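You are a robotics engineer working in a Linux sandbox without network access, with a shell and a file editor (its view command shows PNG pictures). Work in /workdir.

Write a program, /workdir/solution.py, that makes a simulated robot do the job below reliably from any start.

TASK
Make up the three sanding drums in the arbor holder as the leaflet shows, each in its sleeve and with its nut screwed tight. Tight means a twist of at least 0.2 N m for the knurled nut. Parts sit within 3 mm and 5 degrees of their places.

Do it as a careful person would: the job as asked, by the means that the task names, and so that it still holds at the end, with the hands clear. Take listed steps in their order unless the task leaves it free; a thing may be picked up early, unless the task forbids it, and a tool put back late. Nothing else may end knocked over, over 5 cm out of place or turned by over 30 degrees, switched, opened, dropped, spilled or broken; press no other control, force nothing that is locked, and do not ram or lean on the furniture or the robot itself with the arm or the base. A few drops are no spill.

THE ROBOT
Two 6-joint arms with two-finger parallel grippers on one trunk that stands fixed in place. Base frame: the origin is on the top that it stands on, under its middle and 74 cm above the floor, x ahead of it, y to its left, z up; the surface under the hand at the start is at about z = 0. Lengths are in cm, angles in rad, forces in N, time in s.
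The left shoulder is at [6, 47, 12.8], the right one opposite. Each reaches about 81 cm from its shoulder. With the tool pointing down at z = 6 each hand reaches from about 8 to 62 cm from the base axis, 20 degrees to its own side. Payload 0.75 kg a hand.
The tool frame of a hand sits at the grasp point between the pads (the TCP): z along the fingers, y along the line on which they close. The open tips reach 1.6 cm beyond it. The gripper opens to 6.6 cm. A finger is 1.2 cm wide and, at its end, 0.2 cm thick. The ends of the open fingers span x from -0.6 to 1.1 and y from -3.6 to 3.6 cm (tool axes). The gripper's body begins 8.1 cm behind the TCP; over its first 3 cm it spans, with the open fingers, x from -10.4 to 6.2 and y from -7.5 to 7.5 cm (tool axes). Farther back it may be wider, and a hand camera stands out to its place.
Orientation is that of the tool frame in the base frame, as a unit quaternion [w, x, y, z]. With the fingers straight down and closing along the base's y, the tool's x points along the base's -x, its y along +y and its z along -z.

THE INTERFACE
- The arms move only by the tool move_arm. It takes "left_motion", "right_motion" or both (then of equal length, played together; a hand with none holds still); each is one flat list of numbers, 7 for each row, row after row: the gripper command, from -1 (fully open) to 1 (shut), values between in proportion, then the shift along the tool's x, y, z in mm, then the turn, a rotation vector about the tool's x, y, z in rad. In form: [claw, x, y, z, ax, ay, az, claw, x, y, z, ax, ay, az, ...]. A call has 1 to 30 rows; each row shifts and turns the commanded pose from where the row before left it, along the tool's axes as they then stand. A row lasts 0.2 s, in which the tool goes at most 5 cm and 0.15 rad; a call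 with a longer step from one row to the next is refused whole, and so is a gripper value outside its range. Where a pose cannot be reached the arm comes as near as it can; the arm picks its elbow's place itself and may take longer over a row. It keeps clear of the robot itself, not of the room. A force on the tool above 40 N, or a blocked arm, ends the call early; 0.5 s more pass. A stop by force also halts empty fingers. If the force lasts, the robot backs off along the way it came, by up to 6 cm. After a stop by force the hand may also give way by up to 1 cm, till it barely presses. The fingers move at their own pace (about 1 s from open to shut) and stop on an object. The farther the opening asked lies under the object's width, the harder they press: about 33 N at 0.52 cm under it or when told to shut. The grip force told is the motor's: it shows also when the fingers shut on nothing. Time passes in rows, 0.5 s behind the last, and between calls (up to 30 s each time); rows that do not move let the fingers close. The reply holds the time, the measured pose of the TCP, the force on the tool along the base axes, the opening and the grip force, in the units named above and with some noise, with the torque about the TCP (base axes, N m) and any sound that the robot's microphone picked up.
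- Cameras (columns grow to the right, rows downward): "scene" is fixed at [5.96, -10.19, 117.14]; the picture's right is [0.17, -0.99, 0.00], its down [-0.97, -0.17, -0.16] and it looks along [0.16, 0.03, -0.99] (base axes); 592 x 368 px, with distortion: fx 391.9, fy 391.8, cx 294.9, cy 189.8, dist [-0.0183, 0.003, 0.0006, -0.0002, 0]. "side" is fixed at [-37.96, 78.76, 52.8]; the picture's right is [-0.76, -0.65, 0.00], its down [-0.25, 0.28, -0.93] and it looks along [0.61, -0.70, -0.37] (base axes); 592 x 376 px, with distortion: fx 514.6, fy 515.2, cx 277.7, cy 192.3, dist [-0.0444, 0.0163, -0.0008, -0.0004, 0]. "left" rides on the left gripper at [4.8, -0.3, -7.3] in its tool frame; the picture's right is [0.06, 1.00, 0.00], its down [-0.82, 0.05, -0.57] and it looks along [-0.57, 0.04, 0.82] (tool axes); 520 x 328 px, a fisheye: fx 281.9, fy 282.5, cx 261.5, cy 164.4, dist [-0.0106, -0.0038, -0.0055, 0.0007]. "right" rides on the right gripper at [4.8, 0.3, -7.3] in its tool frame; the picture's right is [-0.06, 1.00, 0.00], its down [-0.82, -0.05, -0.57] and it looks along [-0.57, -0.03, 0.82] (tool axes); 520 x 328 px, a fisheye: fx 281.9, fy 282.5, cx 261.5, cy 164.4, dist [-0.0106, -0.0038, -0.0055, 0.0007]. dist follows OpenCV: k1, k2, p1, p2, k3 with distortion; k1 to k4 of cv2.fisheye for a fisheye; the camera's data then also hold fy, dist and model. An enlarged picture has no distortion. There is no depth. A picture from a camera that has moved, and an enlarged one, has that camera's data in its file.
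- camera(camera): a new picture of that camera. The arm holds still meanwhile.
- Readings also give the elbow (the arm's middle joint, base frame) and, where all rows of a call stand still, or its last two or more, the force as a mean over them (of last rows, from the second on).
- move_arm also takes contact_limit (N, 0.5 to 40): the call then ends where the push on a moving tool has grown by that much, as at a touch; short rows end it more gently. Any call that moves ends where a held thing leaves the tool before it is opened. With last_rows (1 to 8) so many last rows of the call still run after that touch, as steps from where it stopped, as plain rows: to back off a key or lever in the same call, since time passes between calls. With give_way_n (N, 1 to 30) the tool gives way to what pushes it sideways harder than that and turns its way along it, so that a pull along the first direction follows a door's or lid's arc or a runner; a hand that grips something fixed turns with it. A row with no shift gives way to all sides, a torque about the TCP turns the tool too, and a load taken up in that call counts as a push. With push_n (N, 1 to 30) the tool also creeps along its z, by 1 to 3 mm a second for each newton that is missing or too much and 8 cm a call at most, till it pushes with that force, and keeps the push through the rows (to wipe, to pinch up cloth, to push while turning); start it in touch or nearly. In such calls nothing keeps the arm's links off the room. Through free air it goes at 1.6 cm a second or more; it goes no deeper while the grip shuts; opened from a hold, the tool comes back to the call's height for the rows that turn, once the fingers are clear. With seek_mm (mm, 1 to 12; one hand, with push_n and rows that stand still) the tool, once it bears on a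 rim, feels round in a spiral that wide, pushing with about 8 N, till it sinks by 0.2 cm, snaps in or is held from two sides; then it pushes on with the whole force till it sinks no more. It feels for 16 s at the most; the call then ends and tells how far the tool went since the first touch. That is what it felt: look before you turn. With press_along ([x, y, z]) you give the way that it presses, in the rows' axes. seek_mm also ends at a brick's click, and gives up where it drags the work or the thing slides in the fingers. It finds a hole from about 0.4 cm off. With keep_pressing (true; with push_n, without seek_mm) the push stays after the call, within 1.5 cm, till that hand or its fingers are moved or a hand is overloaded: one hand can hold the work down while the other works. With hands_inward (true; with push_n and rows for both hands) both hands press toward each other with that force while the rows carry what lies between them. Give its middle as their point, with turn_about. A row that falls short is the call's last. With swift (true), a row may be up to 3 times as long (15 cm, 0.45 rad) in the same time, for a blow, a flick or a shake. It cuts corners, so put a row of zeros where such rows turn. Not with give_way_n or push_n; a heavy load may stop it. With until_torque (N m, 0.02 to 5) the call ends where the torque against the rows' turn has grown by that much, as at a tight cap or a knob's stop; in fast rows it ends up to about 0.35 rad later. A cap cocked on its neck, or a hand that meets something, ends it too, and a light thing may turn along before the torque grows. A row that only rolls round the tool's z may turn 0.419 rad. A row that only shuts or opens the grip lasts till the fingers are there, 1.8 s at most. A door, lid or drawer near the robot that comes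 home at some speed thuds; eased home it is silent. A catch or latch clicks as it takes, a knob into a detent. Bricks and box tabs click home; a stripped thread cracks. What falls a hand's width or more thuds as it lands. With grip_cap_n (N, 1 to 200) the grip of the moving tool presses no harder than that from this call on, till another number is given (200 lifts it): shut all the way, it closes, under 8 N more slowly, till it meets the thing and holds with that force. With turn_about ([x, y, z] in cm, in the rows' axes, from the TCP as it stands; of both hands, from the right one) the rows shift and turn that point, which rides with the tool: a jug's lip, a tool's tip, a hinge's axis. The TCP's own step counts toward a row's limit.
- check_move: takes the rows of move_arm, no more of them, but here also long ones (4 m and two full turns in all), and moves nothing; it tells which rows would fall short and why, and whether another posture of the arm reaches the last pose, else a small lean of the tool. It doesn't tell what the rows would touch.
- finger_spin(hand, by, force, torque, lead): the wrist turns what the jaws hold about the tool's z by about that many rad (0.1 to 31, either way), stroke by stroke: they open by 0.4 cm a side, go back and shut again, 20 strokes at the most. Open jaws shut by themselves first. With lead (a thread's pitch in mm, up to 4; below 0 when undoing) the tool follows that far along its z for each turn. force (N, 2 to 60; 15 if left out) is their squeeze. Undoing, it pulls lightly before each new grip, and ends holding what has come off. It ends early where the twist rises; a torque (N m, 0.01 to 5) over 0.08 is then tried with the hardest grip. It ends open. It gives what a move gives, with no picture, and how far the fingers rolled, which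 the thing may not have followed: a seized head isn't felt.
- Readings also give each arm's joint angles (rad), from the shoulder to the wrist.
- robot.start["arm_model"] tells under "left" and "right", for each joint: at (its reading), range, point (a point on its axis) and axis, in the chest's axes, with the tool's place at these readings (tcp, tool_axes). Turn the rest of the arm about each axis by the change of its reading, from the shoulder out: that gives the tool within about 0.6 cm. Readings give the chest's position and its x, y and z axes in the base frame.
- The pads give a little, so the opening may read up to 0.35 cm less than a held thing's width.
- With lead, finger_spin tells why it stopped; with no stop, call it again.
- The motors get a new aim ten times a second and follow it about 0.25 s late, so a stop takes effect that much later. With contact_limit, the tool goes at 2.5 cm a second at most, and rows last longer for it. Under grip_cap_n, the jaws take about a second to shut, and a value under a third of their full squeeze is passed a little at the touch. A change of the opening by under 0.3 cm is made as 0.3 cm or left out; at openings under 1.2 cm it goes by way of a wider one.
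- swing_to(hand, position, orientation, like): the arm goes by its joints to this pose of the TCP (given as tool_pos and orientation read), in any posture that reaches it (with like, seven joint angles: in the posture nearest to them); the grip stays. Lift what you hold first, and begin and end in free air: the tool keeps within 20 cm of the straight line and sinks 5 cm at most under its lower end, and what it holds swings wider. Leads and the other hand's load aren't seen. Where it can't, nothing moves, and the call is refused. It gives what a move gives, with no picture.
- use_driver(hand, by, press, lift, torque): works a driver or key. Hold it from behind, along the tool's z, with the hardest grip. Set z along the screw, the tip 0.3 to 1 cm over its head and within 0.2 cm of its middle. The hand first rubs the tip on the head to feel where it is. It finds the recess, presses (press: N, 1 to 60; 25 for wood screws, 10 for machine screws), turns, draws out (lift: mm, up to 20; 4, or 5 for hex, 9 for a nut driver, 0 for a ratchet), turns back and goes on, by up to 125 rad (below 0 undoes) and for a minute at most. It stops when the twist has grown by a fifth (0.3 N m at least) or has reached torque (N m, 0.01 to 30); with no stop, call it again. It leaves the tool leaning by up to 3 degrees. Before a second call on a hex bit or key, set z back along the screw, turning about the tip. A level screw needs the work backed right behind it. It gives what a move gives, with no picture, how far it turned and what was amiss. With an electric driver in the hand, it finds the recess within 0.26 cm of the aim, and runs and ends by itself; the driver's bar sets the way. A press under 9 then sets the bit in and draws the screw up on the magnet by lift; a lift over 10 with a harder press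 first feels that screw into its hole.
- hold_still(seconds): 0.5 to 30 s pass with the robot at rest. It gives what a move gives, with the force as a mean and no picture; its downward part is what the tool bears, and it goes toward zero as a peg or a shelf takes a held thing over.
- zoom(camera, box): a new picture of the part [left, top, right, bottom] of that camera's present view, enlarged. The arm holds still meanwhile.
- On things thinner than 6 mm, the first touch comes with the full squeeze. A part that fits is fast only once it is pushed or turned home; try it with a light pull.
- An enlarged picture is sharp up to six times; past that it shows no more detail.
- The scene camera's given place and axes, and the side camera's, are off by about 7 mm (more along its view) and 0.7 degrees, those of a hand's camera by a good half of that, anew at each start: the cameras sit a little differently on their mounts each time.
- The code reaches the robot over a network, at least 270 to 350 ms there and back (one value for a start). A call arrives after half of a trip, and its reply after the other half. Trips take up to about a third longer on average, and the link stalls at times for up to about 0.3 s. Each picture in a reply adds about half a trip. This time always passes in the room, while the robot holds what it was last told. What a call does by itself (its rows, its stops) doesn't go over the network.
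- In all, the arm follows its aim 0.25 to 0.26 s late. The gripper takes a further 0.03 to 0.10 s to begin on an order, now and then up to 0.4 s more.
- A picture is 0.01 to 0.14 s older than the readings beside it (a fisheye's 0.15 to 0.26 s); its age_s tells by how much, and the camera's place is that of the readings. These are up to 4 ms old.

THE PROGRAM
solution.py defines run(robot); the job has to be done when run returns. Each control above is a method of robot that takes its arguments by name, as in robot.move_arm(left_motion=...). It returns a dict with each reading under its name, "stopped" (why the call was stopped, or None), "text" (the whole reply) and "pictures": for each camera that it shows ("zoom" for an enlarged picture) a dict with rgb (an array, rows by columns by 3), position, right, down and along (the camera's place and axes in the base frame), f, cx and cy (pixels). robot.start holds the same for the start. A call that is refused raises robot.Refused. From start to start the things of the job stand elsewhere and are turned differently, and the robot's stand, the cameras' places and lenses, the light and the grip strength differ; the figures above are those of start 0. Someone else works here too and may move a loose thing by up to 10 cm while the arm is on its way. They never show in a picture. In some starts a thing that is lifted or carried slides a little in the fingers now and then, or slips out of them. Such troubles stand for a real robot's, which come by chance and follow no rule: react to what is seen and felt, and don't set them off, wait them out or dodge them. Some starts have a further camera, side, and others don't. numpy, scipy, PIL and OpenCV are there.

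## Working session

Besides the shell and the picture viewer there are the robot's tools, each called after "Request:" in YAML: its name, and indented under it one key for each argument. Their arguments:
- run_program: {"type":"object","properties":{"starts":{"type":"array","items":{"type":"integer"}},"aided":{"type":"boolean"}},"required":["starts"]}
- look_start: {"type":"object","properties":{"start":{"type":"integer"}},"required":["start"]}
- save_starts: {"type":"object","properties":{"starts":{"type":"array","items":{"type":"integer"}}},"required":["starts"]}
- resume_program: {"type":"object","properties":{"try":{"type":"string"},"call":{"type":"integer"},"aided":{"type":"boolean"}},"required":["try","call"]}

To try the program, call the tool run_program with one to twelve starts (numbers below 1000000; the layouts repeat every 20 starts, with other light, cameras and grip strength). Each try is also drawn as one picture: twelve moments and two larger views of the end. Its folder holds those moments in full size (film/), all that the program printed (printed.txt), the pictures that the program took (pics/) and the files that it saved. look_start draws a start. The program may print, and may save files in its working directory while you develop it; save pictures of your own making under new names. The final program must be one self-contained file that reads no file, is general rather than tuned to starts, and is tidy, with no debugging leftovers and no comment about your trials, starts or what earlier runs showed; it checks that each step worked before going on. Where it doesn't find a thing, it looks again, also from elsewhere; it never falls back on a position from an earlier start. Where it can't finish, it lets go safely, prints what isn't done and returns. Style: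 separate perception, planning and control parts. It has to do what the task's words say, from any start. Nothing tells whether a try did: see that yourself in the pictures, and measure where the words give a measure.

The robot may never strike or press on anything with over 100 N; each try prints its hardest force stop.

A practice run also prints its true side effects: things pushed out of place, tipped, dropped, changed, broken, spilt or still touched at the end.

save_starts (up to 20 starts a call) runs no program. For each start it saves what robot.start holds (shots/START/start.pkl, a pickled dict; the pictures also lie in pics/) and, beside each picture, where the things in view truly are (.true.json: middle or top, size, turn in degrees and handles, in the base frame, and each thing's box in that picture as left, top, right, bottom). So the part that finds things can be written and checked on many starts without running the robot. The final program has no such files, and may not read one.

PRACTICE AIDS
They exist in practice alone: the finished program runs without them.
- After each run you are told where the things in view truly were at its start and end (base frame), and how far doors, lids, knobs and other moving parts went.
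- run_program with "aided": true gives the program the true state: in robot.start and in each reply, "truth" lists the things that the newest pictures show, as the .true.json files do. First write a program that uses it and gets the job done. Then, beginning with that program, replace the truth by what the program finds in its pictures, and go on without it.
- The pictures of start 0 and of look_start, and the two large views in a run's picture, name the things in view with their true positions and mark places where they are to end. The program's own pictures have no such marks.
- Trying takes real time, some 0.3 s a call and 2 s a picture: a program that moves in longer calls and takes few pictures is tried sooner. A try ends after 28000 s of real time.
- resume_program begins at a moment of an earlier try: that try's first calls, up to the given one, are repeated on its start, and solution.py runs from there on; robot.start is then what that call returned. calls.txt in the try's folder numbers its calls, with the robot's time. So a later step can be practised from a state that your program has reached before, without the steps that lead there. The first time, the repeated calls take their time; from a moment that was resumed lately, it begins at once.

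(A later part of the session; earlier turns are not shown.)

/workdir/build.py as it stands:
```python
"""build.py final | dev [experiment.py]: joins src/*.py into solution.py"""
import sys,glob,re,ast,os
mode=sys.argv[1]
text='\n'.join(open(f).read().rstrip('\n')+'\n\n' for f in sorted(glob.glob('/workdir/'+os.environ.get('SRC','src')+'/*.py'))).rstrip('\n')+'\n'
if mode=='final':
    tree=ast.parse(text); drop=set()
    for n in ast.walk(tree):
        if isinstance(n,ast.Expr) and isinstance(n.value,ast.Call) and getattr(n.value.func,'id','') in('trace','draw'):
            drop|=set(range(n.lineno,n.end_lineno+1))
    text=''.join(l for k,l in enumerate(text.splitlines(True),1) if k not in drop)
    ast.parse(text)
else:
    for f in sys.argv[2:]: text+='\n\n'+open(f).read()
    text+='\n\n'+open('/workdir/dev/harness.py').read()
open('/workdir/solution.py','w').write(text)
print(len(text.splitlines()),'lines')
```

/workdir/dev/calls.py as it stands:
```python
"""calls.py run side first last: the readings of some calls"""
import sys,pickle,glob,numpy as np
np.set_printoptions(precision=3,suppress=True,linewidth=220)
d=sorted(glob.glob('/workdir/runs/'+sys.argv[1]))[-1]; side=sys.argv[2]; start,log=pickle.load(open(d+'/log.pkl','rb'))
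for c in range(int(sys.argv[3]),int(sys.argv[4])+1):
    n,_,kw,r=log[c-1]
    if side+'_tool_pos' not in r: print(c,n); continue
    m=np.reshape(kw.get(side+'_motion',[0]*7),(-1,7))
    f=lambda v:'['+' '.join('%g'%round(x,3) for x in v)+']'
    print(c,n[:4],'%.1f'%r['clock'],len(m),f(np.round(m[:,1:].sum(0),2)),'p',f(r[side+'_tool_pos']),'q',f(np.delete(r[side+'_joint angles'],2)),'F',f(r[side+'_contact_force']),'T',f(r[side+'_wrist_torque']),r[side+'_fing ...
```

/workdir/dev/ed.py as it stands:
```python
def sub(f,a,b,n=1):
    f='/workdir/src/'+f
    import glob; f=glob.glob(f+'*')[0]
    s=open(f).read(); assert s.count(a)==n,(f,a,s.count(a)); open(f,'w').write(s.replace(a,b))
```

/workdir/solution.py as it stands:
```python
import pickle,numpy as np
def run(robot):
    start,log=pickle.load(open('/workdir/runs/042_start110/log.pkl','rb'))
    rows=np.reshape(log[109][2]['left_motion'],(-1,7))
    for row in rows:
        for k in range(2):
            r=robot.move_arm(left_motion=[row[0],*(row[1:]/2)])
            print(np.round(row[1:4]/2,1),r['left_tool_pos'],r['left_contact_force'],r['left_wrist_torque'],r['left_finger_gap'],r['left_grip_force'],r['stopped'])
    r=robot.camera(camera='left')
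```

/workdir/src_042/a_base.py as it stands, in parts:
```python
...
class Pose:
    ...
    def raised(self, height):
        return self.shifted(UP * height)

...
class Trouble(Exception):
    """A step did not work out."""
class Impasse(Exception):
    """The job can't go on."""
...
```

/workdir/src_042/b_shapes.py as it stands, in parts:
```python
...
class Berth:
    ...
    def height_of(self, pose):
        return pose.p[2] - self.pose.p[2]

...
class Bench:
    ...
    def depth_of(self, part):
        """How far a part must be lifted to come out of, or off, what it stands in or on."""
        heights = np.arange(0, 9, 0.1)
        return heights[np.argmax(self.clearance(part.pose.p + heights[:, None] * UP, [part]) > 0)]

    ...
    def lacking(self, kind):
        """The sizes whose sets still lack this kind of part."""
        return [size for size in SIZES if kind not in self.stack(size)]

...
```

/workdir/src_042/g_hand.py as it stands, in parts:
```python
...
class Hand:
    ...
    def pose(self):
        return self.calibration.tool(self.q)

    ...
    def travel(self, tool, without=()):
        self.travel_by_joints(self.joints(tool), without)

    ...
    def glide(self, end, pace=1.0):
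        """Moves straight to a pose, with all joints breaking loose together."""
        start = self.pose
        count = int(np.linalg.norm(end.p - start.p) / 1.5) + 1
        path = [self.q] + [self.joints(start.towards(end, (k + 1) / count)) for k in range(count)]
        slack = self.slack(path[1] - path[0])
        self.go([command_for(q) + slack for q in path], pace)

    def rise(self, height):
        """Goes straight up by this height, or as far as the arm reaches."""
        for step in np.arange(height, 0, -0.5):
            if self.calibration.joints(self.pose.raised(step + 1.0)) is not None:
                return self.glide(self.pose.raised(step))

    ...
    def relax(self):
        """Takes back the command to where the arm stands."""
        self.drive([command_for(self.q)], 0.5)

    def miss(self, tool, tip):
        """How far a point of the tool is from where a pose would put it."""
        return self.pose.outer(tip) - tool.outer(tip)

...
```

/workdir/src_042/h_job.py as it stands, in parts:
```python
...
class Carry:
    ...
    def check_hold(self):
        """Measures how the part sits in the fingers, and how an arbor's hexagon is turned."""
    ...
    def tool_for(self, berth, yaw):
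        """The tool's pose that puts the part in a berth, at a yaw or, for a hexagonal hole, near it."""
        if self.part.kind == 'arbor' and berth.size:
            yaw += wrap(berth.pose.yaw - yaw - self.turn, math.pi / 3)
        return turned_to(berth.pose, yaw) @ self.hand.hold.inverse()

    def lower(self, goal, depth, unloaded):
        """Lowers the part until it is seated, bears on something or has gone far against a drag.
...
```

```bash
cd /workdir && PYTHONPATH=dev python3 - <<'EOF'
from ed import sub
sub('h_', '''        hand.rise(max(3.0, self.origin.depth + 2.0))
        self.check_hold()
''', '''        hand.rise(max(3.0, self.origin.depth + 2.0))
        self.check_hold()
        if self.origin.height_of(hand.pose @ hand.hold) < self.origin.depth + 1.0:
            raise Trouble(f'the {part} has slid in the fingers')
''')
sub('h_', '''        hand.relax()
        hand.rise(self.bench.depth_of(self.part) + 2.0)
        goal = self.tool_for(origin, self.origin_yaw)
        hand.travel(goal.raised(origin.depth + 3.0))
        hand.glide(goal.raised(origin.depth + 2.0))
        self.lower(goal, origin.depth, hand.force[2])
''', '''        goal = self.tool_for(origin, self.origin_yaw)
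        hand.relax()
        if np.linalg.norm(hand.miss(goal, hand.hold.p)[:2]) > 0.45:
            hand.rise(self.bench.depth_of(self.part) + 2.0)
            hand.travel(goal.raised(origin.depth + 3.0))
        hand.glide(hand.pose.raised(-0.6))
        self.lower(goal, origin.depth, hand.force[2])
''')
EOF
cat > dev/x20.py <<'EOF'
RESUME=('042_start110',109)
_step=Job.step
def step(s):
    if s.ready and not s.bench.lacking('arbor'): raise Impasse('arbors done')
    _step(s)
Job.step=step
EOF
python3 build.py dev dev/x20.py
```

```text
2489 lines
```

Request:
resume_program:
  try: "042_start110"
  call: 109
  aided: true

```text
start 110: the program ran to its end; ended at 316 s after 54 calls; force stops 0; side effects: none; picture: runs/044_start110/film.png
truly, at the start (base frame, cm): arbor middle [15.5, 12.0, 5.0], turned -90.0 degrees; small rubber drum middle [40.9, 9.0, 2.7], turned 59.0 degrees; small sanding sleeve middle [0.2, -17.5, 2.5], turned 19.0 degrees; arbor middle [15.5, 6.5, 5.0], turned -73.0 degrees; medium rubber drum middle [33.1, 20.7, 2.7], turned 34.0 degrees; medium sanding sleeve middle [15.7, -36.3, 2.5], turned 43.0 degrees; arbor middle [15.5, 1.0, 5.0], turned -56.0 degrees; large rubber drum middle [38.1, -5.5, 2.7], turned -81.0 degrees; large sanding sleeve middle [29.1, -26.2, 2.5], turned -132.0 degrees; knurled nut middle [38.3, -13.8, 0.7], turned 104.0 degrees; knurled nut middle [44.1, -32.7, 0.7], turned 112.0 degrees; knurled nut middle [36.3, -38.2, 0.7], turned 57.0 degrees; leaflet middle [55.8, -6.1, 13.3], turned -90.0 degrees
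truly, at the end (base frame, cm): arbor middle [27.6, -6.0, 5.4], turned -89.0 degrees; small rubber drum middle [40.9, 9.0, 2.7], turned 59.0 degrees; small sanding sleeve middle [0.2, -17.5, 2.5], turned 19.0 degrees; arbor middle [27.6, 3.5, 5.4], turned -29.0 degrees; medium rubber drum middle [33.1, 20.7, 2.7], turned 34.0 degrees; medium sanding sleeve middle [15.7, -36.3, 2.5], turned 43.0 degrees; arbor middle [27.6, -15.5, 5.4], turned -90.0 degrees; large rubber drum middle [38.1, -5.5, 2.7], turned -81.0 degrees; large sanding sleeve middle [29.1, -26.2, 2.5], turned -132.0 degrees; knurled nut middle [38.3, -13.8, 0.7], turned 104.0 degrees; knurled nut middle [44.1, -32.7, 0.7], turned 112.0 degrees; knurled nut middle [36.3, -38.2, 0.7], turned 57.0 degrees; locker door middle [22.0, -96.2, 3.7], turned -93.0 degrees
Stopped: arbors done.
Not done: the small drum is not fitted, the medium drum is not fitted, the large drum is not fitted, the small sleeve is not fitted, the medium sleeve is not fitted, the large sleeve is not fitted, the small nut is not fitted, the medium nut is not fitted, the large nut is not fitted
```

```bash
cd /workdir; ls; cat dev/x20.py; wc -l src/*.py; cat build.py
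```

```text
build.py
cases
dev
mont.py
o.sh
pics
runs
shots
solution.py
src
src_028
src_030
src_034
src_038
src_039
src_040
src_041
src_042
src_old1
src_old2
start0
sum.sh
RESUME=('042_start110',109)
_step=Job.step
def step(s):
    if s.ready and not s.bench.lacking('arbor'): raise Impasse('arbors done')
    _step(s)
Job.step=step
   133 src/a_base.py
   387 src/b_shapes.py
   335 src/c_vision.py
   145 src/d_arm.py
   210 src/e_survey.py
   364 src/f_plan.py
   251 src/g_hand.py
   582 src/h_job.py
  2407 total
"""build.py final | dev [experiment.py]: joins src/*.py into solution.py"""
import sys,glob,re,ast,os
mode=sys.argv[1]
text='\n'.join(open(f).read().rstrip('\n')+'\n\n' for f in sorted(glob.glob('/workdir/'+os.environ.get('SRC','src')+'/*.py'))).rstrip('\n')+'\n'
if mode=='final':
    tree=ast.parse(text); drop=set()
    for n in ast.walk(tree):
        if isinstance(n,ast.Expr) and isinstance(n.value,ast.Call) and getattr(n.value.func,'id','') in('trace','draw'):
            drop|=set(range(n.lineno,n.end_lineno+1))
    text=''.join(l for k,l in enumerate(text.splitlines(True),1) if k not in drop)
    ast.parse(text)
else:
    for f in sys.argv[2:]: text+='\n\n'+open(f).read()
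    text+='\n\n'+open('/workdir/dev/harness.py').read()
open('/workdir/solution.py','w').write(text)
print(len(text.splitlines()),'lines')
```

```bash
cd /workdir; sed -i "s/'042_start110',109/'042_start110',112/" dev/x20.py; python3 build.py dev dev/x20.py; python3 dev/calls.py 042_start110 right 105 118 | head -40; grep -n "RESUME" dev/harness.py | head; cat src/h_job.py
```

```text
2489 lines
105 zoom
106 move 208.7 1 [0 0 0 0 0 0] p [28.99 -61.06 24.72] q [-0.548 -0.293 1.815 0 1.623 0] F [-0.7 0.3 -1] T [0 -0.07 -0.04] 2.78 0.0 
107 move 209.8 1 [0 0 0 0 0 0] p [28.99 -61.06 24.73] q [-0.55 -0.293 1.815 0 1.623 0] F [-0.6 0.7 -0.9] T [0 -0.01 -0.01] 2.78 0.0 
108 move 210.9 1 [0 0 0 0 0 0] p [28.99 -61.07 24.74] q [-0.55 -0.293 1.815 0 1.623 0] F [-0.7 0.7 -1.6] T [0 0 -0.02] 2.78 0.1 
109 move 212.7 1 [0 0 0 0 0 0] p [29 -61.07 24.75] q [-0.55 -0.293 1.813 0 1.623 0] F [0.3 1 -0.9] T [-0.01 -0.02 -0.02] 2.78 0.0 
110 move 215.1 1 [0 0 0 0 0 0] p [29 -61.08 24.77] q [-0.55 -0.293 1.813 0 1.623 0] F [-1.2 -0.1 -0.8] T [-0.01 0.01 -0.03] 2.78 0.0 
111 zoom
112 zoom
113 move 220.8 1 [0 0 0 0 0 0] p [28.99 -61.1 24.83] q [-0.55 -0.293 1.813 0 1.623 0] F [0.2 1.3 0] T [-0.01 -0.03 -0.01] 2.78 0.0 
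114 zoom
115 zoom
116 camera
117 move 224.8 1 [0 0 0 0 0 0] p [28.99 -61.11 24.84] q [-0.55 -0.293 1.812 0 1.623 0] F [1.6 0.1 0.3] T [0.02 0.01 -0.03] 2.78 0.0 
118 move 225.8 1 [0 0 0 0 0 0] p [28.99 -61.11 24.84] q [-0.55 -0.293 1.812 0 1.623 0] F [0.9 -0.7 0.1] T [0.02 0.07 -0.01] 2.78 0.1 
13:    if globals().get('RESUME') and len(_Dev.log)<RESUME[1]: return
28:        if globals().get('RESUME'):
30:            d,n=RESUME; d='/workdir/runs/'+d; s.start,log=_pickle.load(open(d+'/log.pkl','rb')); s._old=log[:n]
# ======================================================================================
# Control: looking for things
# ======================================================================================

class Lookout:
    """Takes the pictures that show what stands on the table."""

    def __init__(self, robot, bench, hands):
        self.robot, self.bench, self.hands = robot, bench, hands
        self.correction, self.first_tiles = 0.0, []

    def overhead(self, box=None):
        """A picture of the scene camera, whole or enlarged."""
        if box is None:
            picture = Picture(self.robot.camera(camera='scene')['pictures']['scene'])
        else:
            picture = Picture(self.robot.zoom(camera='scene', box=box)['pictures']['zoom'])
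        picture.pose = picture.given.raised(self.correction)
        return picture

    def tiles(self):
        return [self.overhead(box) for box in tile_boxes(self.overhead())]

    def measure(self, scene, block, guess, height_doubt):
        """The pose of a block that was roughly found, or None if it isn't there."""
        if guess is None:
            return None
        picture = self.overhead(scene.box_round(guess.outer(block_points(block.low, block.high)), 15))
        fit = locate_block(picture, block, guess, height_doubt)
        trace('block', fit.pose, fit.found, fit.expected)
        draw('block', picture, [(block, fit.pose)])
        return fit.pose if fit.support > 0.4 else None

    def survey(self):
        """Finds the holder, which also tells the height of the table, then all else."""
        scene = self.overhead()
        holder = self.measure(scene, HOLDER, find_furniture(scene)[0], 2.0)
        if holder is None:
            raise Trouble('the holder does not show')
        self.correction -= holder.p[2]
        scene.pose = scene.given.raised(self.correction)
        _, rack, leaflet = find_furniture(scene)
        rack = self.measure(scene, RACK, rack, 0.01)
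        if rack is None or leaflet is None:
            raise Trouble('the rack or the leaflet does not show')
        self.bench.furnish(holder.raised(-holder.p[2]), rack, leaflet)
        self.first_tiles = self.tiles()
        note_standing([sighting for tile in self.first_tiles for sighting in standing_sightings(tile, self.bench)],
                      self.bench)

    def visit(self, target, count):
        """Takes the nearer hand that can to so many views of a place, and yields it at each."""
        for hand in sorted(self.hands, key=lambda hand: np.linalg.norm(hand.linkage.shoulder - target)):
            postures = hand.planner.lookouts(target, count)
            for posture in postures:
                make_way(self.hands, hand)
                hand.set_fingers(FULL_GAP)
                hand.travel_by_joints(posture)
                yield hand
            if postures:
                return

    def inspect(self, target):
        """The (certainty, part, pose) of missing parts that seem to be at a place, in a berth or anyhow."""
        pictures, top = [], max(4.0, *self.bench.levels(target))
        for hand in self.visit(target, 3):
            sightings = berthed_sightings(hand.look_round(target, 7, 8), self.bench)
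            if sightings:
                return sightings
            pictures.append(hand.look_round(target, 6, top))
        return loose_sightings(pictures, target, self.bench)

    def sweep(self):
        """Looks all over the table for missing parts that stand upright; then again, also from aside."""
        for count in (1, 2):
            for target in all_places(self.bench):
                for hand in self.visit(target, count):
                    picture = hand.look_round(target, 8, 4)
                    note_standing(standing_sightings(picture, self.bench), self.bench)
                    draw('sweep', picture, [(p.shape, p.pose) for p in self.bench.parts if p.pose])
                    if not self.bench.missing():
                        return
        raise Impasse(f'the {self.bench.missing()[0]} is nowhere to be seen')

    def search(self):
        """Finds a missing part with the hands' cameras, at the likely places first."""
        make_way(self.hands, None)
        best = (0.0, None, None)
        for target in likely_places(self.bench, changed_spots(self.first_tiles, self.tiles(), self.bench)):
            best = max([best, *self.inspect(target)], key=lambda sighting: sighting[0])
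            trace('inspected', target, *best)
            if best[0] > 0.6:
                break
        if best[0] > 0.48:
            self.bench.note(*best[1:])
        else:
            self.sweep()


def make_way(hands, worker):
    """Parks all hands but the one that is to work."""
    for hand in hands:
        if hand is not worker:
            hand.park()


# ======================================================================================
# Control: taking and fitting a part
# ======================================================================================

WRIST_REACH = 2.6


class Carry:
    """Takes one part with one hand and puts it in a berth."""

    AIM_OFFSETS = [UP * 0] * 2 + [rot_z(0.4 * math.pi * k) @ (0.22, 0, 0) for k in range(5)]

    def __init__(self, hand, part, grip):
        self.hand, self.planner, self.bench = hand, hand.planner, hand.bench
        self.part, self.grip = part, grip
        self.origin, self.origin_yaw = None, None
        self.turn_scores, self.failed_turns = np.zeros(len(SHANK_TURNS)), []

    @property
    def turn(self):
        """How a held arbor's hexagon is turned; while it is hidden, the guess farthest from those that failed."""
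        apart = np.min([np.abs(wrap(SHANK_TURNS - turn, math.pi / 3)) for turn in self.failed_turns] or [0], axis=0)
        return SHANK_TURNS[np.argmax(self.turn_scores + 0.01 * apart)]

    def sight(self, reach):
        """Finds the part anew with the hand's camera; a fallen one, if the leaning hand has it in view."""
        part = self.part
        picture = self.hand.look_at(part, reach + 0.5)
        if part.fallen:
            picture.screens += self.bench.blocks()
            if share_in_sight(picture, part.shape, part.pose) < 0.45:
                return
            fit = locate_fallen(picture, part.shape, part.pose, reach)
        else:
            fit = locate_standing(picture, part.shape, part.pose, reach, 0.3)
        trace('sight', part, fit.pose, 'moved', fit.pose.p - part.pose.p, fit.found, fit.expected)
        draw('sight', picture, [(part.shape, fit.pose)])
        if fit.support < (0.3 if part.fallen else 0.5):
            part.lose(part.pose.outer(part.shape.middle))
            raise Trouble(f'the {part} is not where it was')
        self.bench.note(part, fit.pose)
        if part.fitted:
            raise Trouble(f'the {part} has slid home by itself')

    def pick(self):
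        hand, part, grip = self.hand, self.part, self.grip
        yaw = self.planner.pickups(part, grip, part.pose)[0][1]
        rise = grip.headroom(part.shape, part.pose) + 2.5

        def grasp():
            return grip.tool(part.pose, yaw)

        for lookout in self.planner.lookouts(part.pose.outer(part.shape.middle), 1) if part.fallen else ():
            hand.set_fingers(FULL_GAP)
            hand.travel_by_joints(lookout)
            self.sight(1.5)
        hand.travel(self.planner.highest(grasp(), rise + 0.5, max(rise + 1, 6.5 - grip.height)))
        hand.set_fingers(grip.opening(part))
        self.sight(2.0)
        hand.settle(grasp().raised(rise), grip.pad, 0.15, 0.5)
        self.sight(0.6)
        hand.glide(grasp().raised(0.3))
        hand.settle(grasp(), grip.pad, 0.1, 0.15)
        hand.shut(GRIP_FORCES[part.kind])
        trace('gap', hand.gap, 'width', grasp_width(part))
        if not self.holding():
            part.lose(part.pose.p)
            raise Trouble(f'the fingers missed the {part}')
        self.origin, self.origin_yaw = Berth(part.pose, self.bench.depth_of(part)), yaw
        stance = hand.pose.inverse() @ part.pose
        hand.load, hand.hold = part, Pose(stance.p * (1, 0, 1), rot_y(math.atan2(stance.R[0, 2], stance.R[2, 2])))
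        hand.rise(max(3.0, self.origin.depth + 2.0))
        self.check_hold()
        if self.origin.height_of(hand.pose @ hand.hold) < self.origin.depth + 1.0:
            raise Trouble(f'the {part} has slid in the fingers')

    def holding(self):
        return abs(self.hand.gap - grasp_width(self.part) + 0.1) < 0.45

    def check_hold(self):
        """Measures how the part sits in the fingers, and how an arbor's hexagon is turned."""
        hand, part, views = self.hand, self.part, []
        if not self.holding():
            raise Trouble(f'the {part} has left the fingers')
        shape = Squashed(part.shape, (hand.gap + 0.075) / grasp_width(part)) if part.kind == 'drum' else part.shape
        for width, margin in ((1.0, 1.1), (3.0, 2.8)):
            picture = hand.look_at(part, margin, hand.pose @ hand.hold)
            fit = locate_held(picture, shape, picture.tool @ hand.hold, hand.hold.inner(FINGERTIPS)[2], width)
            views.append((certainty(picture, shape, fit, 0.4), picture, fit.pose))
            trace('hold', part, (picture.tool @ hand.hold).step_to(fit.pose) * [10, 10, 10, 57, 57, 57], fit.found, fit.expected, views[-1][0], 'gap', hand.gap)
            draw('hold', picture, [(shape, fit.pose)])
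            if views[-1][0] > (0.78 if part.kind == 'arbor' else 0.66):
                break
        sureness, picture, pose = max(views, key=lambda view: view[0])
        if sureness < 0.45:
            raise Trouble(f'the {part} is not in the fingers as it should be')
        hand.hold = picture.tool.inverse() @ pose
        if part.kind == 'arbor' and pose.p[2] > HOLDER_TOP:
            self.turn_scores = 0.5 * self.turn_scores + shank_scores(picture, pose)
            trace('   turn', math.degrees(self.turn), self.turn_scores.max(), np.median(self.turn_scores))

    def tool_for(self, berth, yaw):
        """The tool's pose that puts the part in a berth, at a yaw or, for a hexagonal hole, near it."""
        if self.part.kind == 'arbor' and berth.size:
            yaw += wrap(berth.pose.yaw - yaw - self.turn, math.pi / 3)
        return turned_to(berth.pose, yaw) @ self.hand.hold.inverse()

    def lower(self, goal, depth, unloaded):
        """Lowers the part until it is seated, bears on something or has gone far against a drag.

        Until it has entered its berth it is steered; from then on, the berth guides it.
        """
        hand, tip = self.hand, self.hand.hold.p
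        heights, dragged = [], 0.0
        for _ in range(60):
            miss = hand.miss(goal, tip)
            height, push = miss[2], hand.force[2] - unloaded
            trace('   lower', miss * 10 - (0, 0, depth * 10), 'F', hand.force)
            dragged += heights[-1] - height if heights and push > 4 else 0.0
            heights.append(height)
            stuck = len(heights) > 3 and heights[-4] - height < 0.08
            astray = np.linalg.norm(miss[:2]) > 0.45
            if push > (3.2 if stuck or astray or height < 0.1 else 8.0) or dragged > 0.8 or height < -0.25:
                return
            here = goal.raised(height)
            guided = height < depth - 0.4
            step = 0.8 if guided and height > 1.0 and push < 4 else 0.25
            way = hand.joints(here.raised(-step)) - hand.joints(here)
            if not guided and push < 4:
                way += 0.6 * (hand.joints(here) - hand.q)
            hand.nudge(way)

    def line_up(self, berth, yaw):
        """Brings the part to just over its berth."""
        hand = self.hand
        hand.travel(self.tool_for(berth, yaw).raised(berth.depth + 2.0))
        self.check_hold()
        if berth.size:
            hand.sight_holder()
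        goal = self.tool_for(berth, yaw)
        hand.settle(goal.raised(berth.depth + 1.6), hand.hold.p, 0.15, 0.4)
        hand.glide(goal.raised(berth.depth + 0.7))

    def push_home(self, berth, yaw):
        """Lowers the part into its berth, also if it slides in the fingers; gives the height that is left."""
        hand = self.hand
        unloaded = hand.force[2]
        for _ in range(4):
            with suppress(Trouble):
                self.lower(self.tool_for(berth, yaw), berth.depth, unloaded)
            self.check_hold()
            left = berth.height_of(hand.pose @ hand.hold)
            trace('left', left)
            if not SEAT_PLAY < left < berth.depth - 0.3:
                break
        return left

    def put(self, berth, yaw):
        """Gets the part into its berth; a sleeve, at least so far that it slides on by its weight."""
        play = berth.depth - 1.6 if self.part.kind == 'sleeve' else SEAT_PLAY
        for offset in self.AIM_OFFSETS:
            aim = replace(berth, pose=berth.pose.shifted(offset))
            self.line_up(aim, yaw)
            left = self.push_home(aim, yaw)
            if left < (play if berth.depth else TABLE_PLAY):
                return
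            self.failed_turns.append(self.turn)
            trace('MISSED', left)
            draw('missed', self.hand.look_at(self.part, 2.5, self.hand.pose @ self.hand.hold), [])
            self.hand.rise(berth.depth + 2.5 - left)
        raise Trouble(f'the {self.part} does not go in')

    def release(self):
        hand, part = self.hand, self.part
        hand.relax()
        self.bench.note(part, hand.pose @ hand.hold)
        hand.load = hand.hold = None
        hand.set_fingers(self.grip.opening(part))
        hand.rise(self.grip.headroom(part.shape, part.pose) + 3.5)

    def check_seat(self, berth):
        part = self.part
        picture = self.hand.look(np.r_[berth.pose.outer(part.shape.surface), part.pose.outer(part.shape.surface)],
                                 1.0, [part])
        fit = locate_in_berth(picture, part.shape, berth)
        trace('seated', part, berth.pose.step_to(fit.pose) * [10, 10, 10, 57, 57, 57], fit.found, fit.expected)
        draw('seated', picture, [(part.shape, fit.pose)])
        part.lose(berth.pose.p)
        if certainty(picture, part.shape, fit, 0.4) > 0.55 and shows_its_colour(picture, part, fit.pose):
            self.bench.note(part, fit.pose)
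        if not part.fitted:
            raise Trouble(f'the {part} is not on its seat')

    def deliver(self, berth, yaw):
        hand, part = self.hand, self.part
        turning = part.fallen
        self.put(berth, yaw)
        if part.kind == 'nut' and berth.size:
            hand.shut()
            hand.roll(WRIST_REACH - hand.aim[5])
        self.release()
        if berth.size:
            return self.check_seat(berth)
        part.mishaps = []
        if turning:
            part.lose(berth.pose.p)
        else:
            part.pose = berth.pose
            self.sight(0.8)

    def give_back(self):
        """Takes the part back to where it stood, however it now sits in the fingers."""
        hand, origin = self.hand, self.origin
        self.part.pose = hand.pose @ hand.hold
        goal = self.tool_for(origin, self.origin_yaw)
        hand.relax()
        if np.linalg.norm(hand.miss(goal, hand.hold.p)[:2]) > 0.45:
            hand.rise(self.bench.depth_of(self.part) + 2.0)
            hand.travel(goal.raised(origin.depth + 3.0))
        hand.glide(hand.pose.raised(-0.6))
        self.lower(goal, origin.depth, hand.force[2])

    def abandon(self):
        """After a mishap, sets down a part that is still held: where it stood, or else on the spot."""
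        hand, part = self.hand, self.part
        part.mishaps.append((hand.side, self.grip))
        if hand.load is None:
            return
        draw('trouble', hand.glance(), [])
        if self.holding():
            try:
                self.give_back()
            except Trouble:
                with suppress(Trouble):
                    self.lower(hand.pose.raised(-(hand.pose @ hand.hold).p[2]), 0.0, hand.force[2])
        part.lose((hand.pose @ hand.hold).p, self.origin.pose.outer(part.shape.middle))


class Screwing:
    """Runs a nut down its thread by strokes of the wrist, and tightens it."""

    OPENING = 4.4
    SNUG, SEATED, ENOUGH, AMPLE = 0.11, 0.14, 0.21, 0.3     # twists, N m
    WRENCHINGS = ((0.6, 0.0, 0.2), (1.0, 0.15, 0.12))       # sideways push (cm), its bearing, step of the turn

    def __init__(self, hand, nut, yaw):
        self.hand, self.nut, self.yaw = hand, nut, yaw
        self.seat, self.pad = hand.bench.seat('nut', nut.size), SCREWING_GRIP.pad
        self.idle_twists, self.heights, self.resisted = [], [], False

    def grasp(self, yaw):
        return SCREWING_GRIP.tool(Pose(self.nut.pose.p + UP * 0.11), yaw)

    def measure(self):
        """Finds the nut anew; gives its height over its seat."""
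        hand, nut = self.hand, self.nut
        picture = hand.look_at(nut, 1.0)
        fit = locate_standing(picture, NUT, turned_to(nut.pose, 0), 0.25, 0.3, 0.02)
        trace('   nut', self.seat.inner(fit.pose.p) * 10, fit.pose.tilt, fit.support, 'tool', self.seat.inner(hand.pose.p) * 10, 'idle', hand.twist)
        draw('spun', picture, [(NUT, fit.pose)])
        if fit.support < 0.4 or not shows_its_colour(picture, nut, fit.pose):
            nut.lose(nut.pose.p)
            raise Trouble('a nut does not show on its arbor')
        nut.pose = fit.pose
        return self.seat.inner(nut.pose.p)[2]

    def wind_back(self):
        """Turns the open hand back, and feels the friction of the wrist itself."""
        hand = self.hand
        hand.roll(-WRIST_REACH - 0.15 - hand.aim[5])
        hand.roll(0.15)
        self.idle_twists.append(hand.twist)

    def come_down(self):
        hand = self.hand
        hand.travel(self.grasp(self.yaw).raised(3.5))
        hand.set_fingers(self.OPENING)
        self.wind_back()
        self.measure()
        hand.settle(self.grasp(hand.pose.yaw).raised(2.0), self.pad, 0.17, 0.4)

    def take_hold(self):
        hand = self.hand
        hand.settle(self.grasp(hand.pose.yaw), self.pad, 0.17, 0.17)
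        self.heights.append(self.measure())
        hand.shut()
        if abs(hand.gap - 2 * NUT.radius + 0.1) > 0.35:
            raise Trouble(f'the fingers missed the {self.nut}')

    def let_go(self):
        """Opens the fingers and turns back; a hand that has slid aside goes up first."""
        hand = self.hand
        slid = self.sliding()
        hand.set_fingers(self.OPENING)
        hand.relax()
        if slid or self.sliding():
            hand.rise(3.5)
            self.come_down()
        else:
            self.wind_back()

    def sliding(self):
        return self.hand.adrift or abs(self.hand.pose.inner(self.nut.pose.p)[0] - self.pad[0]) > 0.55

    def turn(self, angle):
        """Turns the nut; gives the twist about its axis."""
        hand = self.hand
        hand.roll(angle)
        lever = (hand.pose.p - self.nut.pose.p) / 100
        twist = hand.twist - np.median(self.idle_twists) + np.cross(lever, hand.force)[2]
        trace('   roll', hand.q[5], 'twist', twist, 'F', hand.force, 'gap', hand.gap, hand.pose.inner(self.nut.pose.p))
        return 0.0 if hand.stopped else twist

    def stroke(self):
        """One turn of the wrist, fast while the nut sinks and is well above its seat; True if it resists."""
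        hand, twists = self.hand, [0.0, 0.0]
        hand.lean(-0.15 * UP)
        sinking = not self.resisted and (len(self.heights) < 3 or self.heights[-1] < self.heights[-2] - 0.04)
        free_end = hand.aim[5] + sinking * (self.heights[-1] - 0.19) / THREAD_LEAD * 2 * math.pi
        while hand.aim[5] < WRIST_REACH - 0.1 and not self.sliding():
            step = 0.15 if twists[-1] > self.SNUG else np.clip(free_end - hand.aim[5], 0.3, 1.9)
            twists.append(self.turn(min(step, WRIST_REACH - hand.aim[5])))
            if min(twists[-2:]) > self.SNUG:
                self.resisted = True
                return True
        return False

    def wrench(self, push, bearing, step):
        """Turns the seated nut hard; gives the twist that was reached.

        A sideways push keeps the arbor's hexagon from riding round in its hole.
        """
        hand, twists = self.hand, [0.0, 0.0]
        hand.lean(hand.pose.R @ rot_z(bearing) @ (0, push, 0) - 0.15 * UP)
        for _ in range(round(1.2 / step)):
            if min(twists[-2:]) < 0.33 and not self.sliding():
                twists.append(self.turn(step))
        return max(twists)

    def wrenched_enough(self, twists):
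        """Whether the twist was ample twice; a weak grip slips before that, and gains a little with each go."""
        return len(twists) >= 18 or (len(twists) >= 3 and twists[-2] > self.AMPLE - 0.004 * len(twists))

    def run(self):
        self.come_down()
        seated, twists = False, []
        for count in range(40):
            self.take_hold()
            if seated:
                twist = self.wrench(*self.WRENCHINGS[count % 2])
                seated = max([twist, *twists]) > self.ENOUGH or twist > self.SEATED
                twists = sorted([*twists, twist]) if seated else twists
            else:
                seated = self.stroke()
            if self.wrenched_enough(twists):
                break
            self.let_go()
        self.hand.set_fingers(self.OPENING)
        self.hand.relax()
        self.hand.rise(4.5)
        trace('SCREWED', np.array(twists), np.array(self.heights[-3:]))
        if len(twists) < 2 or twists[-2] < self.ENOUGH or np.median(self.heights[-3:]) > 0.3:
            raise Trouble(f'the {self.nut} does not screw home')
        self.nut.tight = True


# ======================================================================================
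# Control: the job
# ======================================================================================

class Job:
    """Works through the leaflet's steps, and picks up again after a mishap."""

    PATIENCE, MOST_STEPS = 14, 70

    def __init__(self, robot):
        self.bench = Bench()
        self.hands = {side: Hand(robot, side, self.bench) for side in SIDES}
        self.planners = {side: hand.planner for side, hand in self.hands.items()}
        self.lookout = Lookout(robot, self.bench, list(self.hands.values()))
        self.ready = False

    def prepare(self):
        if not self.bench.furniture:
            for hand in self.hands.values():
                hand.fold()
            self.lookout.survey()
        for side in SIDES:
            self.worker(side).calibrate()
        feet = [hand.calibration.foot(hand.calibration.values).p for hand in self.hands.values()]
        self.bench.mast, self.ready = Pose(np.mean(feet, axis=0) * (1, 1, 0)), True

    def slack_nuts(self):
        """The fitted nuts that are not yet tight, those that gave the least trouble first."""
        return sorted((part for part in self.bench.parts if part.kind == 'nut' and part.fitted and not part.tight),
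                      key=lambda nut: len(nut.mishaps))

    def undone(self):
        return ([f'the {size} {kind} is not fitted' for kind in KINDS for size in self.bench.lacking(kind)]
                + [f'the {nut} is not tight' for nut in self.slack_nuts()])

    def worker(self, side):
        make_way(self.hands.values(), self.hands[side])
        return self.hands[side]

    def carry_out(self, errand):
        trace('=====', errand.part, errand.berth.size or errand.berth.pose, errand.side, errand.grip.pitch, errand.cost)
        carry = Carry(self.worker(errand.side), errand.part, errand.grip)
        try:
            carry.pick()
            carry.deliver(errand.berth, errand.yaw)
        except Exception:
            carry.abandon()
            raise

    def tighten(self, nut):
        ways = [(cost + 0.6 * nut.mishaps.count(side), side, yaw) for side, planner in self.planners.items()
                for cost, yaw in planner.placings(nut, SCREWING_GRIP, self.bench.berth('nut', nut.size))]
        if not ways:
            raise Impasse(f'the {nut} is out of reach')
        _, side, yaw = min(ways)
        trace('===== tighten', nut, side)
        nut.mishaps.append(side)
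        Screwing(self.worker(side), nut, yaw).run()

    def step(self):
        """Does what is due next."""
        bench, slack = self.bench, self.slack_nuts()
        lacking = [kind for kind in KINDS if bench.lacking(kind)]
        if not self.ready:
            self.prepare()
        elif bench.missing():
            self.lookout.search()
        elif slack and not (lacking and slack[0].mishaps):
            self.tighten(slack[0])
        else:
            self.carry_out(choose_errand(self.planners, bench, lacking[0]))

    def withdraw(self):
        for hand in self.hands.values():
            with suppress(Trouble):
                hand.withdraw()

    def work(self):
        """Goes on step by step; whatever goes wrong in one, the hands let go and withdraw before the next."""
        troubles = 0
        for _ in range(self.MOST_STEPS):
            if not self.undone():
                return
            try:
                self.step()
            except Impasse:
                raise
            except Exception as trouble:
                trace('TROUBLE', trouble, '' if isinstance(trouble, Trouble) else 'CRASH ' + _tb.format_exc())
                print(f'Mishap: {trouble}.')
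                troubles += 1
                self.withdraw()
                if troubles > self.PATIENCE:
                    raise Impasse(trouble) from trouble

    def finish(self):
        """Takes both hands clear of the work."""
        for hand in self.hands.values():
            with suppress(Trouble):
                hand.park()


def run(robot):
    job = Job(robot)
    try:
        job.work()
    except Impasse as impasse:
        print(f'Stopped: {impasse}.')
    job.finish()
    print('Not done: ' + ', '.join(job.undone()) if job.undone() else 'The three sanding drums are made up.')
```

```bash
cd /workdir; python3 dev/calls.py 042_start110 left 105 122 | head -40; sed -n 1,70p dev/harness.py
```

```text
105 zoom
106 move 208.7 9 [19.41 -3.72 55.77 0.01 0.01 0] p [16.05 12.54 6.85] q [1.302 -0.023 2.196 -0.042 0.668 0] F [-0.1 -0.5 2] T [0.04 0.02 0] 2.81 0.0 
107 move 209.8 1 [0.02 1.68 1.94 -0 -0 -0] p [16.11 12.5 6.6] q [1.302 -0.019 2.203 -0.045 0.653 0] F [0.1 -0.4 1.2] T [0.04 0.03 0.02] 2.81 0.1 
108 move 210.9 1 [0.09 0.71 0.18 -0 0 -0] p [16.14 12.53 6.58] q [1.3 -0.017 2.203 -0.049 0.653 0.002] F [-0.1 -0.8 1.1] T [0.01 -0.01 0] 2.81 0.0 
109 move 212.7 3 [0 0 0 0 0 0] p [16.2 12.56 6.57] q [1.3 -0.017 2.203 -0.052 0.653 0.009] F [-0.5 -1.2 4.2] T [-0.02 0.01 -0.04] 0.67 25.4 
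110 move 215.1 8 [-22.2 2.96 -51.63 -0.01 -0.03 -0] p [16.32 12.67 10.98] q [1.297 -0.101 2.129 -0.047 0.806 0.003] F [-0.3 -0.9 -3.7] T [-0.09 -0.01 -0.04] 0.64 24.8 
111 zoom
112 zoom
113 move 220.8 14 [-193.56 88.57 24.27 0.09 0.01 0.27] p [27.86 -5.39 15] q [1.141 0.579 1.009 0.101 1.283 -0.473] F [-2.7 4.5 -2.1] T [-0.02 -0.03 0.04] 0.64 24.5 
114 zoom
115 zoom
116 camera
117 move 224.8 3 [3.54 -4.94 2.85 0.01 -0.31 0.02] p [27.36 -5.43 13.83] q [1.089 0.415 1.407 0.375 0.824 -0.73] F [2.4 -5.1 -0.9] T [0.03 0 -0.01] 0.64 25.3 
118 move 225.8 1 [-0.78 1.83 -1.54 -0.01 -0.01 -0.01] p [27.43 -5.39 13.86] q [1.087 0.414 1.41 0.377 0.82 -0.726] F [2 -3.1 -2] T [0.02 0.03 -0.02] 0.64 24.8 
119 move 226.9 1 [-1.85 1.71 -1.74 -0.01 -0.01 0] p [27.68 -5.28 13.9] q [1.082 0.412 1.41 0.375 0.819 -0.726] F [0.8 -2 -2.1] T [-0.01 -0.01 -0.02] 0.64 24.8 
120 move 227.9 1 [-2.47 -1.13 -0.66 -0 -0 0] p [27.73 -5.28 13.97] q [1.082 0.41 1.41 0.372 0.819 -0.719] F [0.7 -1 -3.9] T [-0.08 -0.02 -0.02] 0.64 25.3 
121 move 228.9 1 [-1.4 -1.13 -0.02 0 -0 0.01] p [27.85 -5.44 14.35] q [1.082 0.407 1.407 0.374 0.812 -0.721] F [2.1 -1.3 -2.1] T [-0.07 0.05 0.04] 0.64 24.9 
122 move 229.9 1 [5.37 -2.22 7.07 0.01 0.02 -0] p [27.68 -5.39 14.34] q [1.084 0.407 1.407 0.379 0.819 -0.728] F [-0.8 1.1 -0.8] T [-0.03 -0.04 0.03] 0.64 25.1 
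# ---- dev harness ----
import pickle as _pickle, traceback as _tb, time as _time
from PIL import Image as _Image
np.set_printoptions(precision=2,suppress=True,linewidth=190)
class _Dev: out=None; log=[]; robot=None; clock=0; truth={}; n=0; views=[]
def _fmt(a):
    if isinstance(a,(float,np.floating)): return '%.3f'%a
    if isinstance(a,Pose): return '<%s tilt %.1f yaw %.0f>'%(a.p,math.degrees(min(a.tilt,math.pi-a.tilt)),math.degrees(a.yaw))
    return str(a)
def trace(*a):
    print('[%d %.0fs]'%(len(_Dev.log),_Dev.clock),*map(_fmt,a),file=_Dev.out,flush=True)
def draw(name,pic,items):
    if globals().get('RESUME') and len(_Dev.log)<RESUME[1]: return
    im=np.clip(pic.colours,0,255).astype(np.uint8)
    for shape,pose in items:
        o=visible_outline(pic,shape,pose)
        if not len(o.cue): continue
        e,n,f=match_edges(pic,pose,o,2); px=pic.project(pose.outer(o.points)); f&=np.linalg.norm(e-px,axis=1)<1.0
        for p,k in zip(px,f):
            x,y=np.round(p).astype(int); im[y:y+2,x:x+2]=(0,255,0) if k else (255,0,0)
    _Dev.n+=1; tp=lambda P:(P.p.copy(),P.R.copy())
    call,cam=_Dev.lastpic
    _Dev.views.append(dict(name=name,call=call,cam=cam,pose=tp(pic.pose),tool=tp(pic.tool) if hasattr(pic,'tool') else None,items=[(s.__dict__.get('height'),s.__dict__.get('radius'),tp(p)) for s,p in items],gaps=dict(_Dev.gaps)))
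    _Image.fromarray(im).save('v%03d_%03d_%s.jpg'%(len(_Dev.log),_Dev.n,name.replace(' ','_')),quality=90)
class _Logged:
    def __init__(s,robot):
        _Logged.last=s; s._r=robot; s.start=robot.start; s.Refused=robot.Refused; s._old=[]
        if globals().get('RESUME'):
            import glob
            d,n=RESUME; d='/workdir/runs/'+d; s.start,log=_pickle.load(open(d+'/log.pkl','rb')); s._old=log[:n]
            fs=sorted((f for f in glob.glob(d+'/pics/*.png') if not f.split('/')[-1].startswith('000_')),key=lambda f:int(f.split('/')[-1].split('_')[0]))
            fresh=[p for e in log for p in e[3].get('pictures',{}).values() if 'file' not in p]
            for p,f in zip(fresh,fs[len(fs)-len(fresh):]): p['file']=f
    def _answer(s,name,kw):
        k=len(_Dev.log)
        if k>=len(s._old): return getattr(s._r,name)(**kw)
        assert s._old[k][0]==name,('replay differs at',k,name,s._old[k][0])
        r=dict(s._old[k][3])
        if 'refused' in r: raise s.Refused(r['refused'])
        r['pictures']={c:dict(p,rgb=np.array(_Image.open(p['file']).convert('RGB'))) for c,p in r.get('pictures',{}).items()}
        return r
    def __getattr__(s,name):
        def call(**kw):
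            try: r=s._answer(name,kw)
            except s.Refused as e:
                trace('REFUSED',name,e); _Dev.log.append((name,None,kw,{'refused':str(e)})); raise
            slim=dict(r); slim['pictures']={k:{a:b for a,b in p.items() if a!='rgb'} for k,p in r.get('pictures',{}).items()}
            _Dev.log.append((name,None,kw,slim)); _Dev.clock=r.get('clock',_Dev.clock)
            if r.get('pictures'): _Dev.lastpic=(len(_Dev.log),list(r['pictures'])[0]); _Dev.lastcam=kw.get('camera')
            if 'left_finger_gap' in r: _Dev.gaps={h:r[h+'_finger_gap'] for h in SIDES}
            if r.get('truth'): _Dev.truth=r['truth']
            if r.get('stopped'): trace('STOPPED',name,r['stopped'][:200])
            return r
        return call
_run=run
def run(robot):
    _Dev.out=open('out.txt','w'); _Dev.log=[]; t=_time.time()
    logged=_Logged(robot)
    try: _run(logged)
    except Exception: trace(_tb.format_exc()); print(_tb.format_exc()[-120:])
    finally:
        trace('END real',_time.time()-t,'cpu',_time.process_time()); _pickle.dump((logged.start,_Dev.log),open('log.pkl','wb')); _pickle.dump(_Dev.views,open('views.pkl','wb'))
```

Request:
resume_program:
  try: "042_start110"
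  call: 112
  aided: true

```text
start 110: the program ran to its end; ended at 375 s after 93 calls; force stops 0; side effects: none; picture: runs/045_start110/film.png
truly, at the start (base frame, cm): arbor middle [15.5, 12.0, 5.0], turned -90.0 degrees; small rubber drum middle [40.9, 9.0, 2.7], turned 59.0 degrees; small sanding sleeve middle [0.2, -17.5, 2.5], turned 19.0 degrees; arbor middle [15.5, 6.5, 5.0], turned -73.0 degrees; medium rubber drum middle [33.1, 20.7, 2.7], turned 34.0 degrees; medium sanding sleeve middle [15.7, -36.3, 2.5], turned 43.0 degrees; arbor middle [15.5, 1.0, 5.0], turned -56.0 degrees; large rubber drum middle [38.1, -5.5, 2.7], turned -81.0 degrees; large sanding sleeve middle [29.1, -26.2, 2.5], turned -132.0 degrees; knurled nut middle [38.3, -13.8, 0.7], turned 104.0 degrees; knurled nut middle [44.1, -32.7, 0.7], turned 112.0 degrees; knurled nut middle [36.3, -38.2, 0.7], turned 57.0 degrees; leaflet middle [55.8, -6.1, 13.3], turned -90.0 degrees
truly, at the end (base frame, cm): arbor middle [27.6, 3.5, 5.4], turned -90.0 degrees; small rubber drum middle [40.9, 9.0, 2.7], turned 59.0 degrees; small sanding sleeve middle [0.2, -17.5, 2.5], turned 19.0 degrees; arbor middle [27.6, -6.0, 5.4], turned -91.0 degrees; medium rubber drum middle [33.1, 20.7, 2.7], turned 34.0 degrees; medium sanding sleeve middle [15.7, -36.3, 2.5], turned 43.0 degrees; arbor middle [27.6, -15.5, 5.4], turned -90.0 degrees; large rubber drum middle [38.1, -5.5, 2.7], turned -81.0 degrees; large sanding sleeve middle [29.1, -26.2, 2.5], turned -132.0 degrees; knurled nut middle [38.3, -13.8, 0.7], turned 104.0 degrees; knurled nut middle [44.1, -32.7, 0.7], turned 112.0 degrees; knurled nut middle [36.3, -38.2, 0.7], turned 57.0 degrees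; locker door middle [22.0, -96.2, 3.7], turned -93.0 degrees
Mishap: the arbor has slid in the fingers.
Stopped: arbors done.
Not done: the small drum is not fitted, the medium drum is not fitted, the large drum is not fitted, the small sleeve is not fitted, the medium sleeve is not fitted, the large sleeve is not fitted, the small nut is not fitted, the medium nut is not fitted, the large nut is not fitted
```

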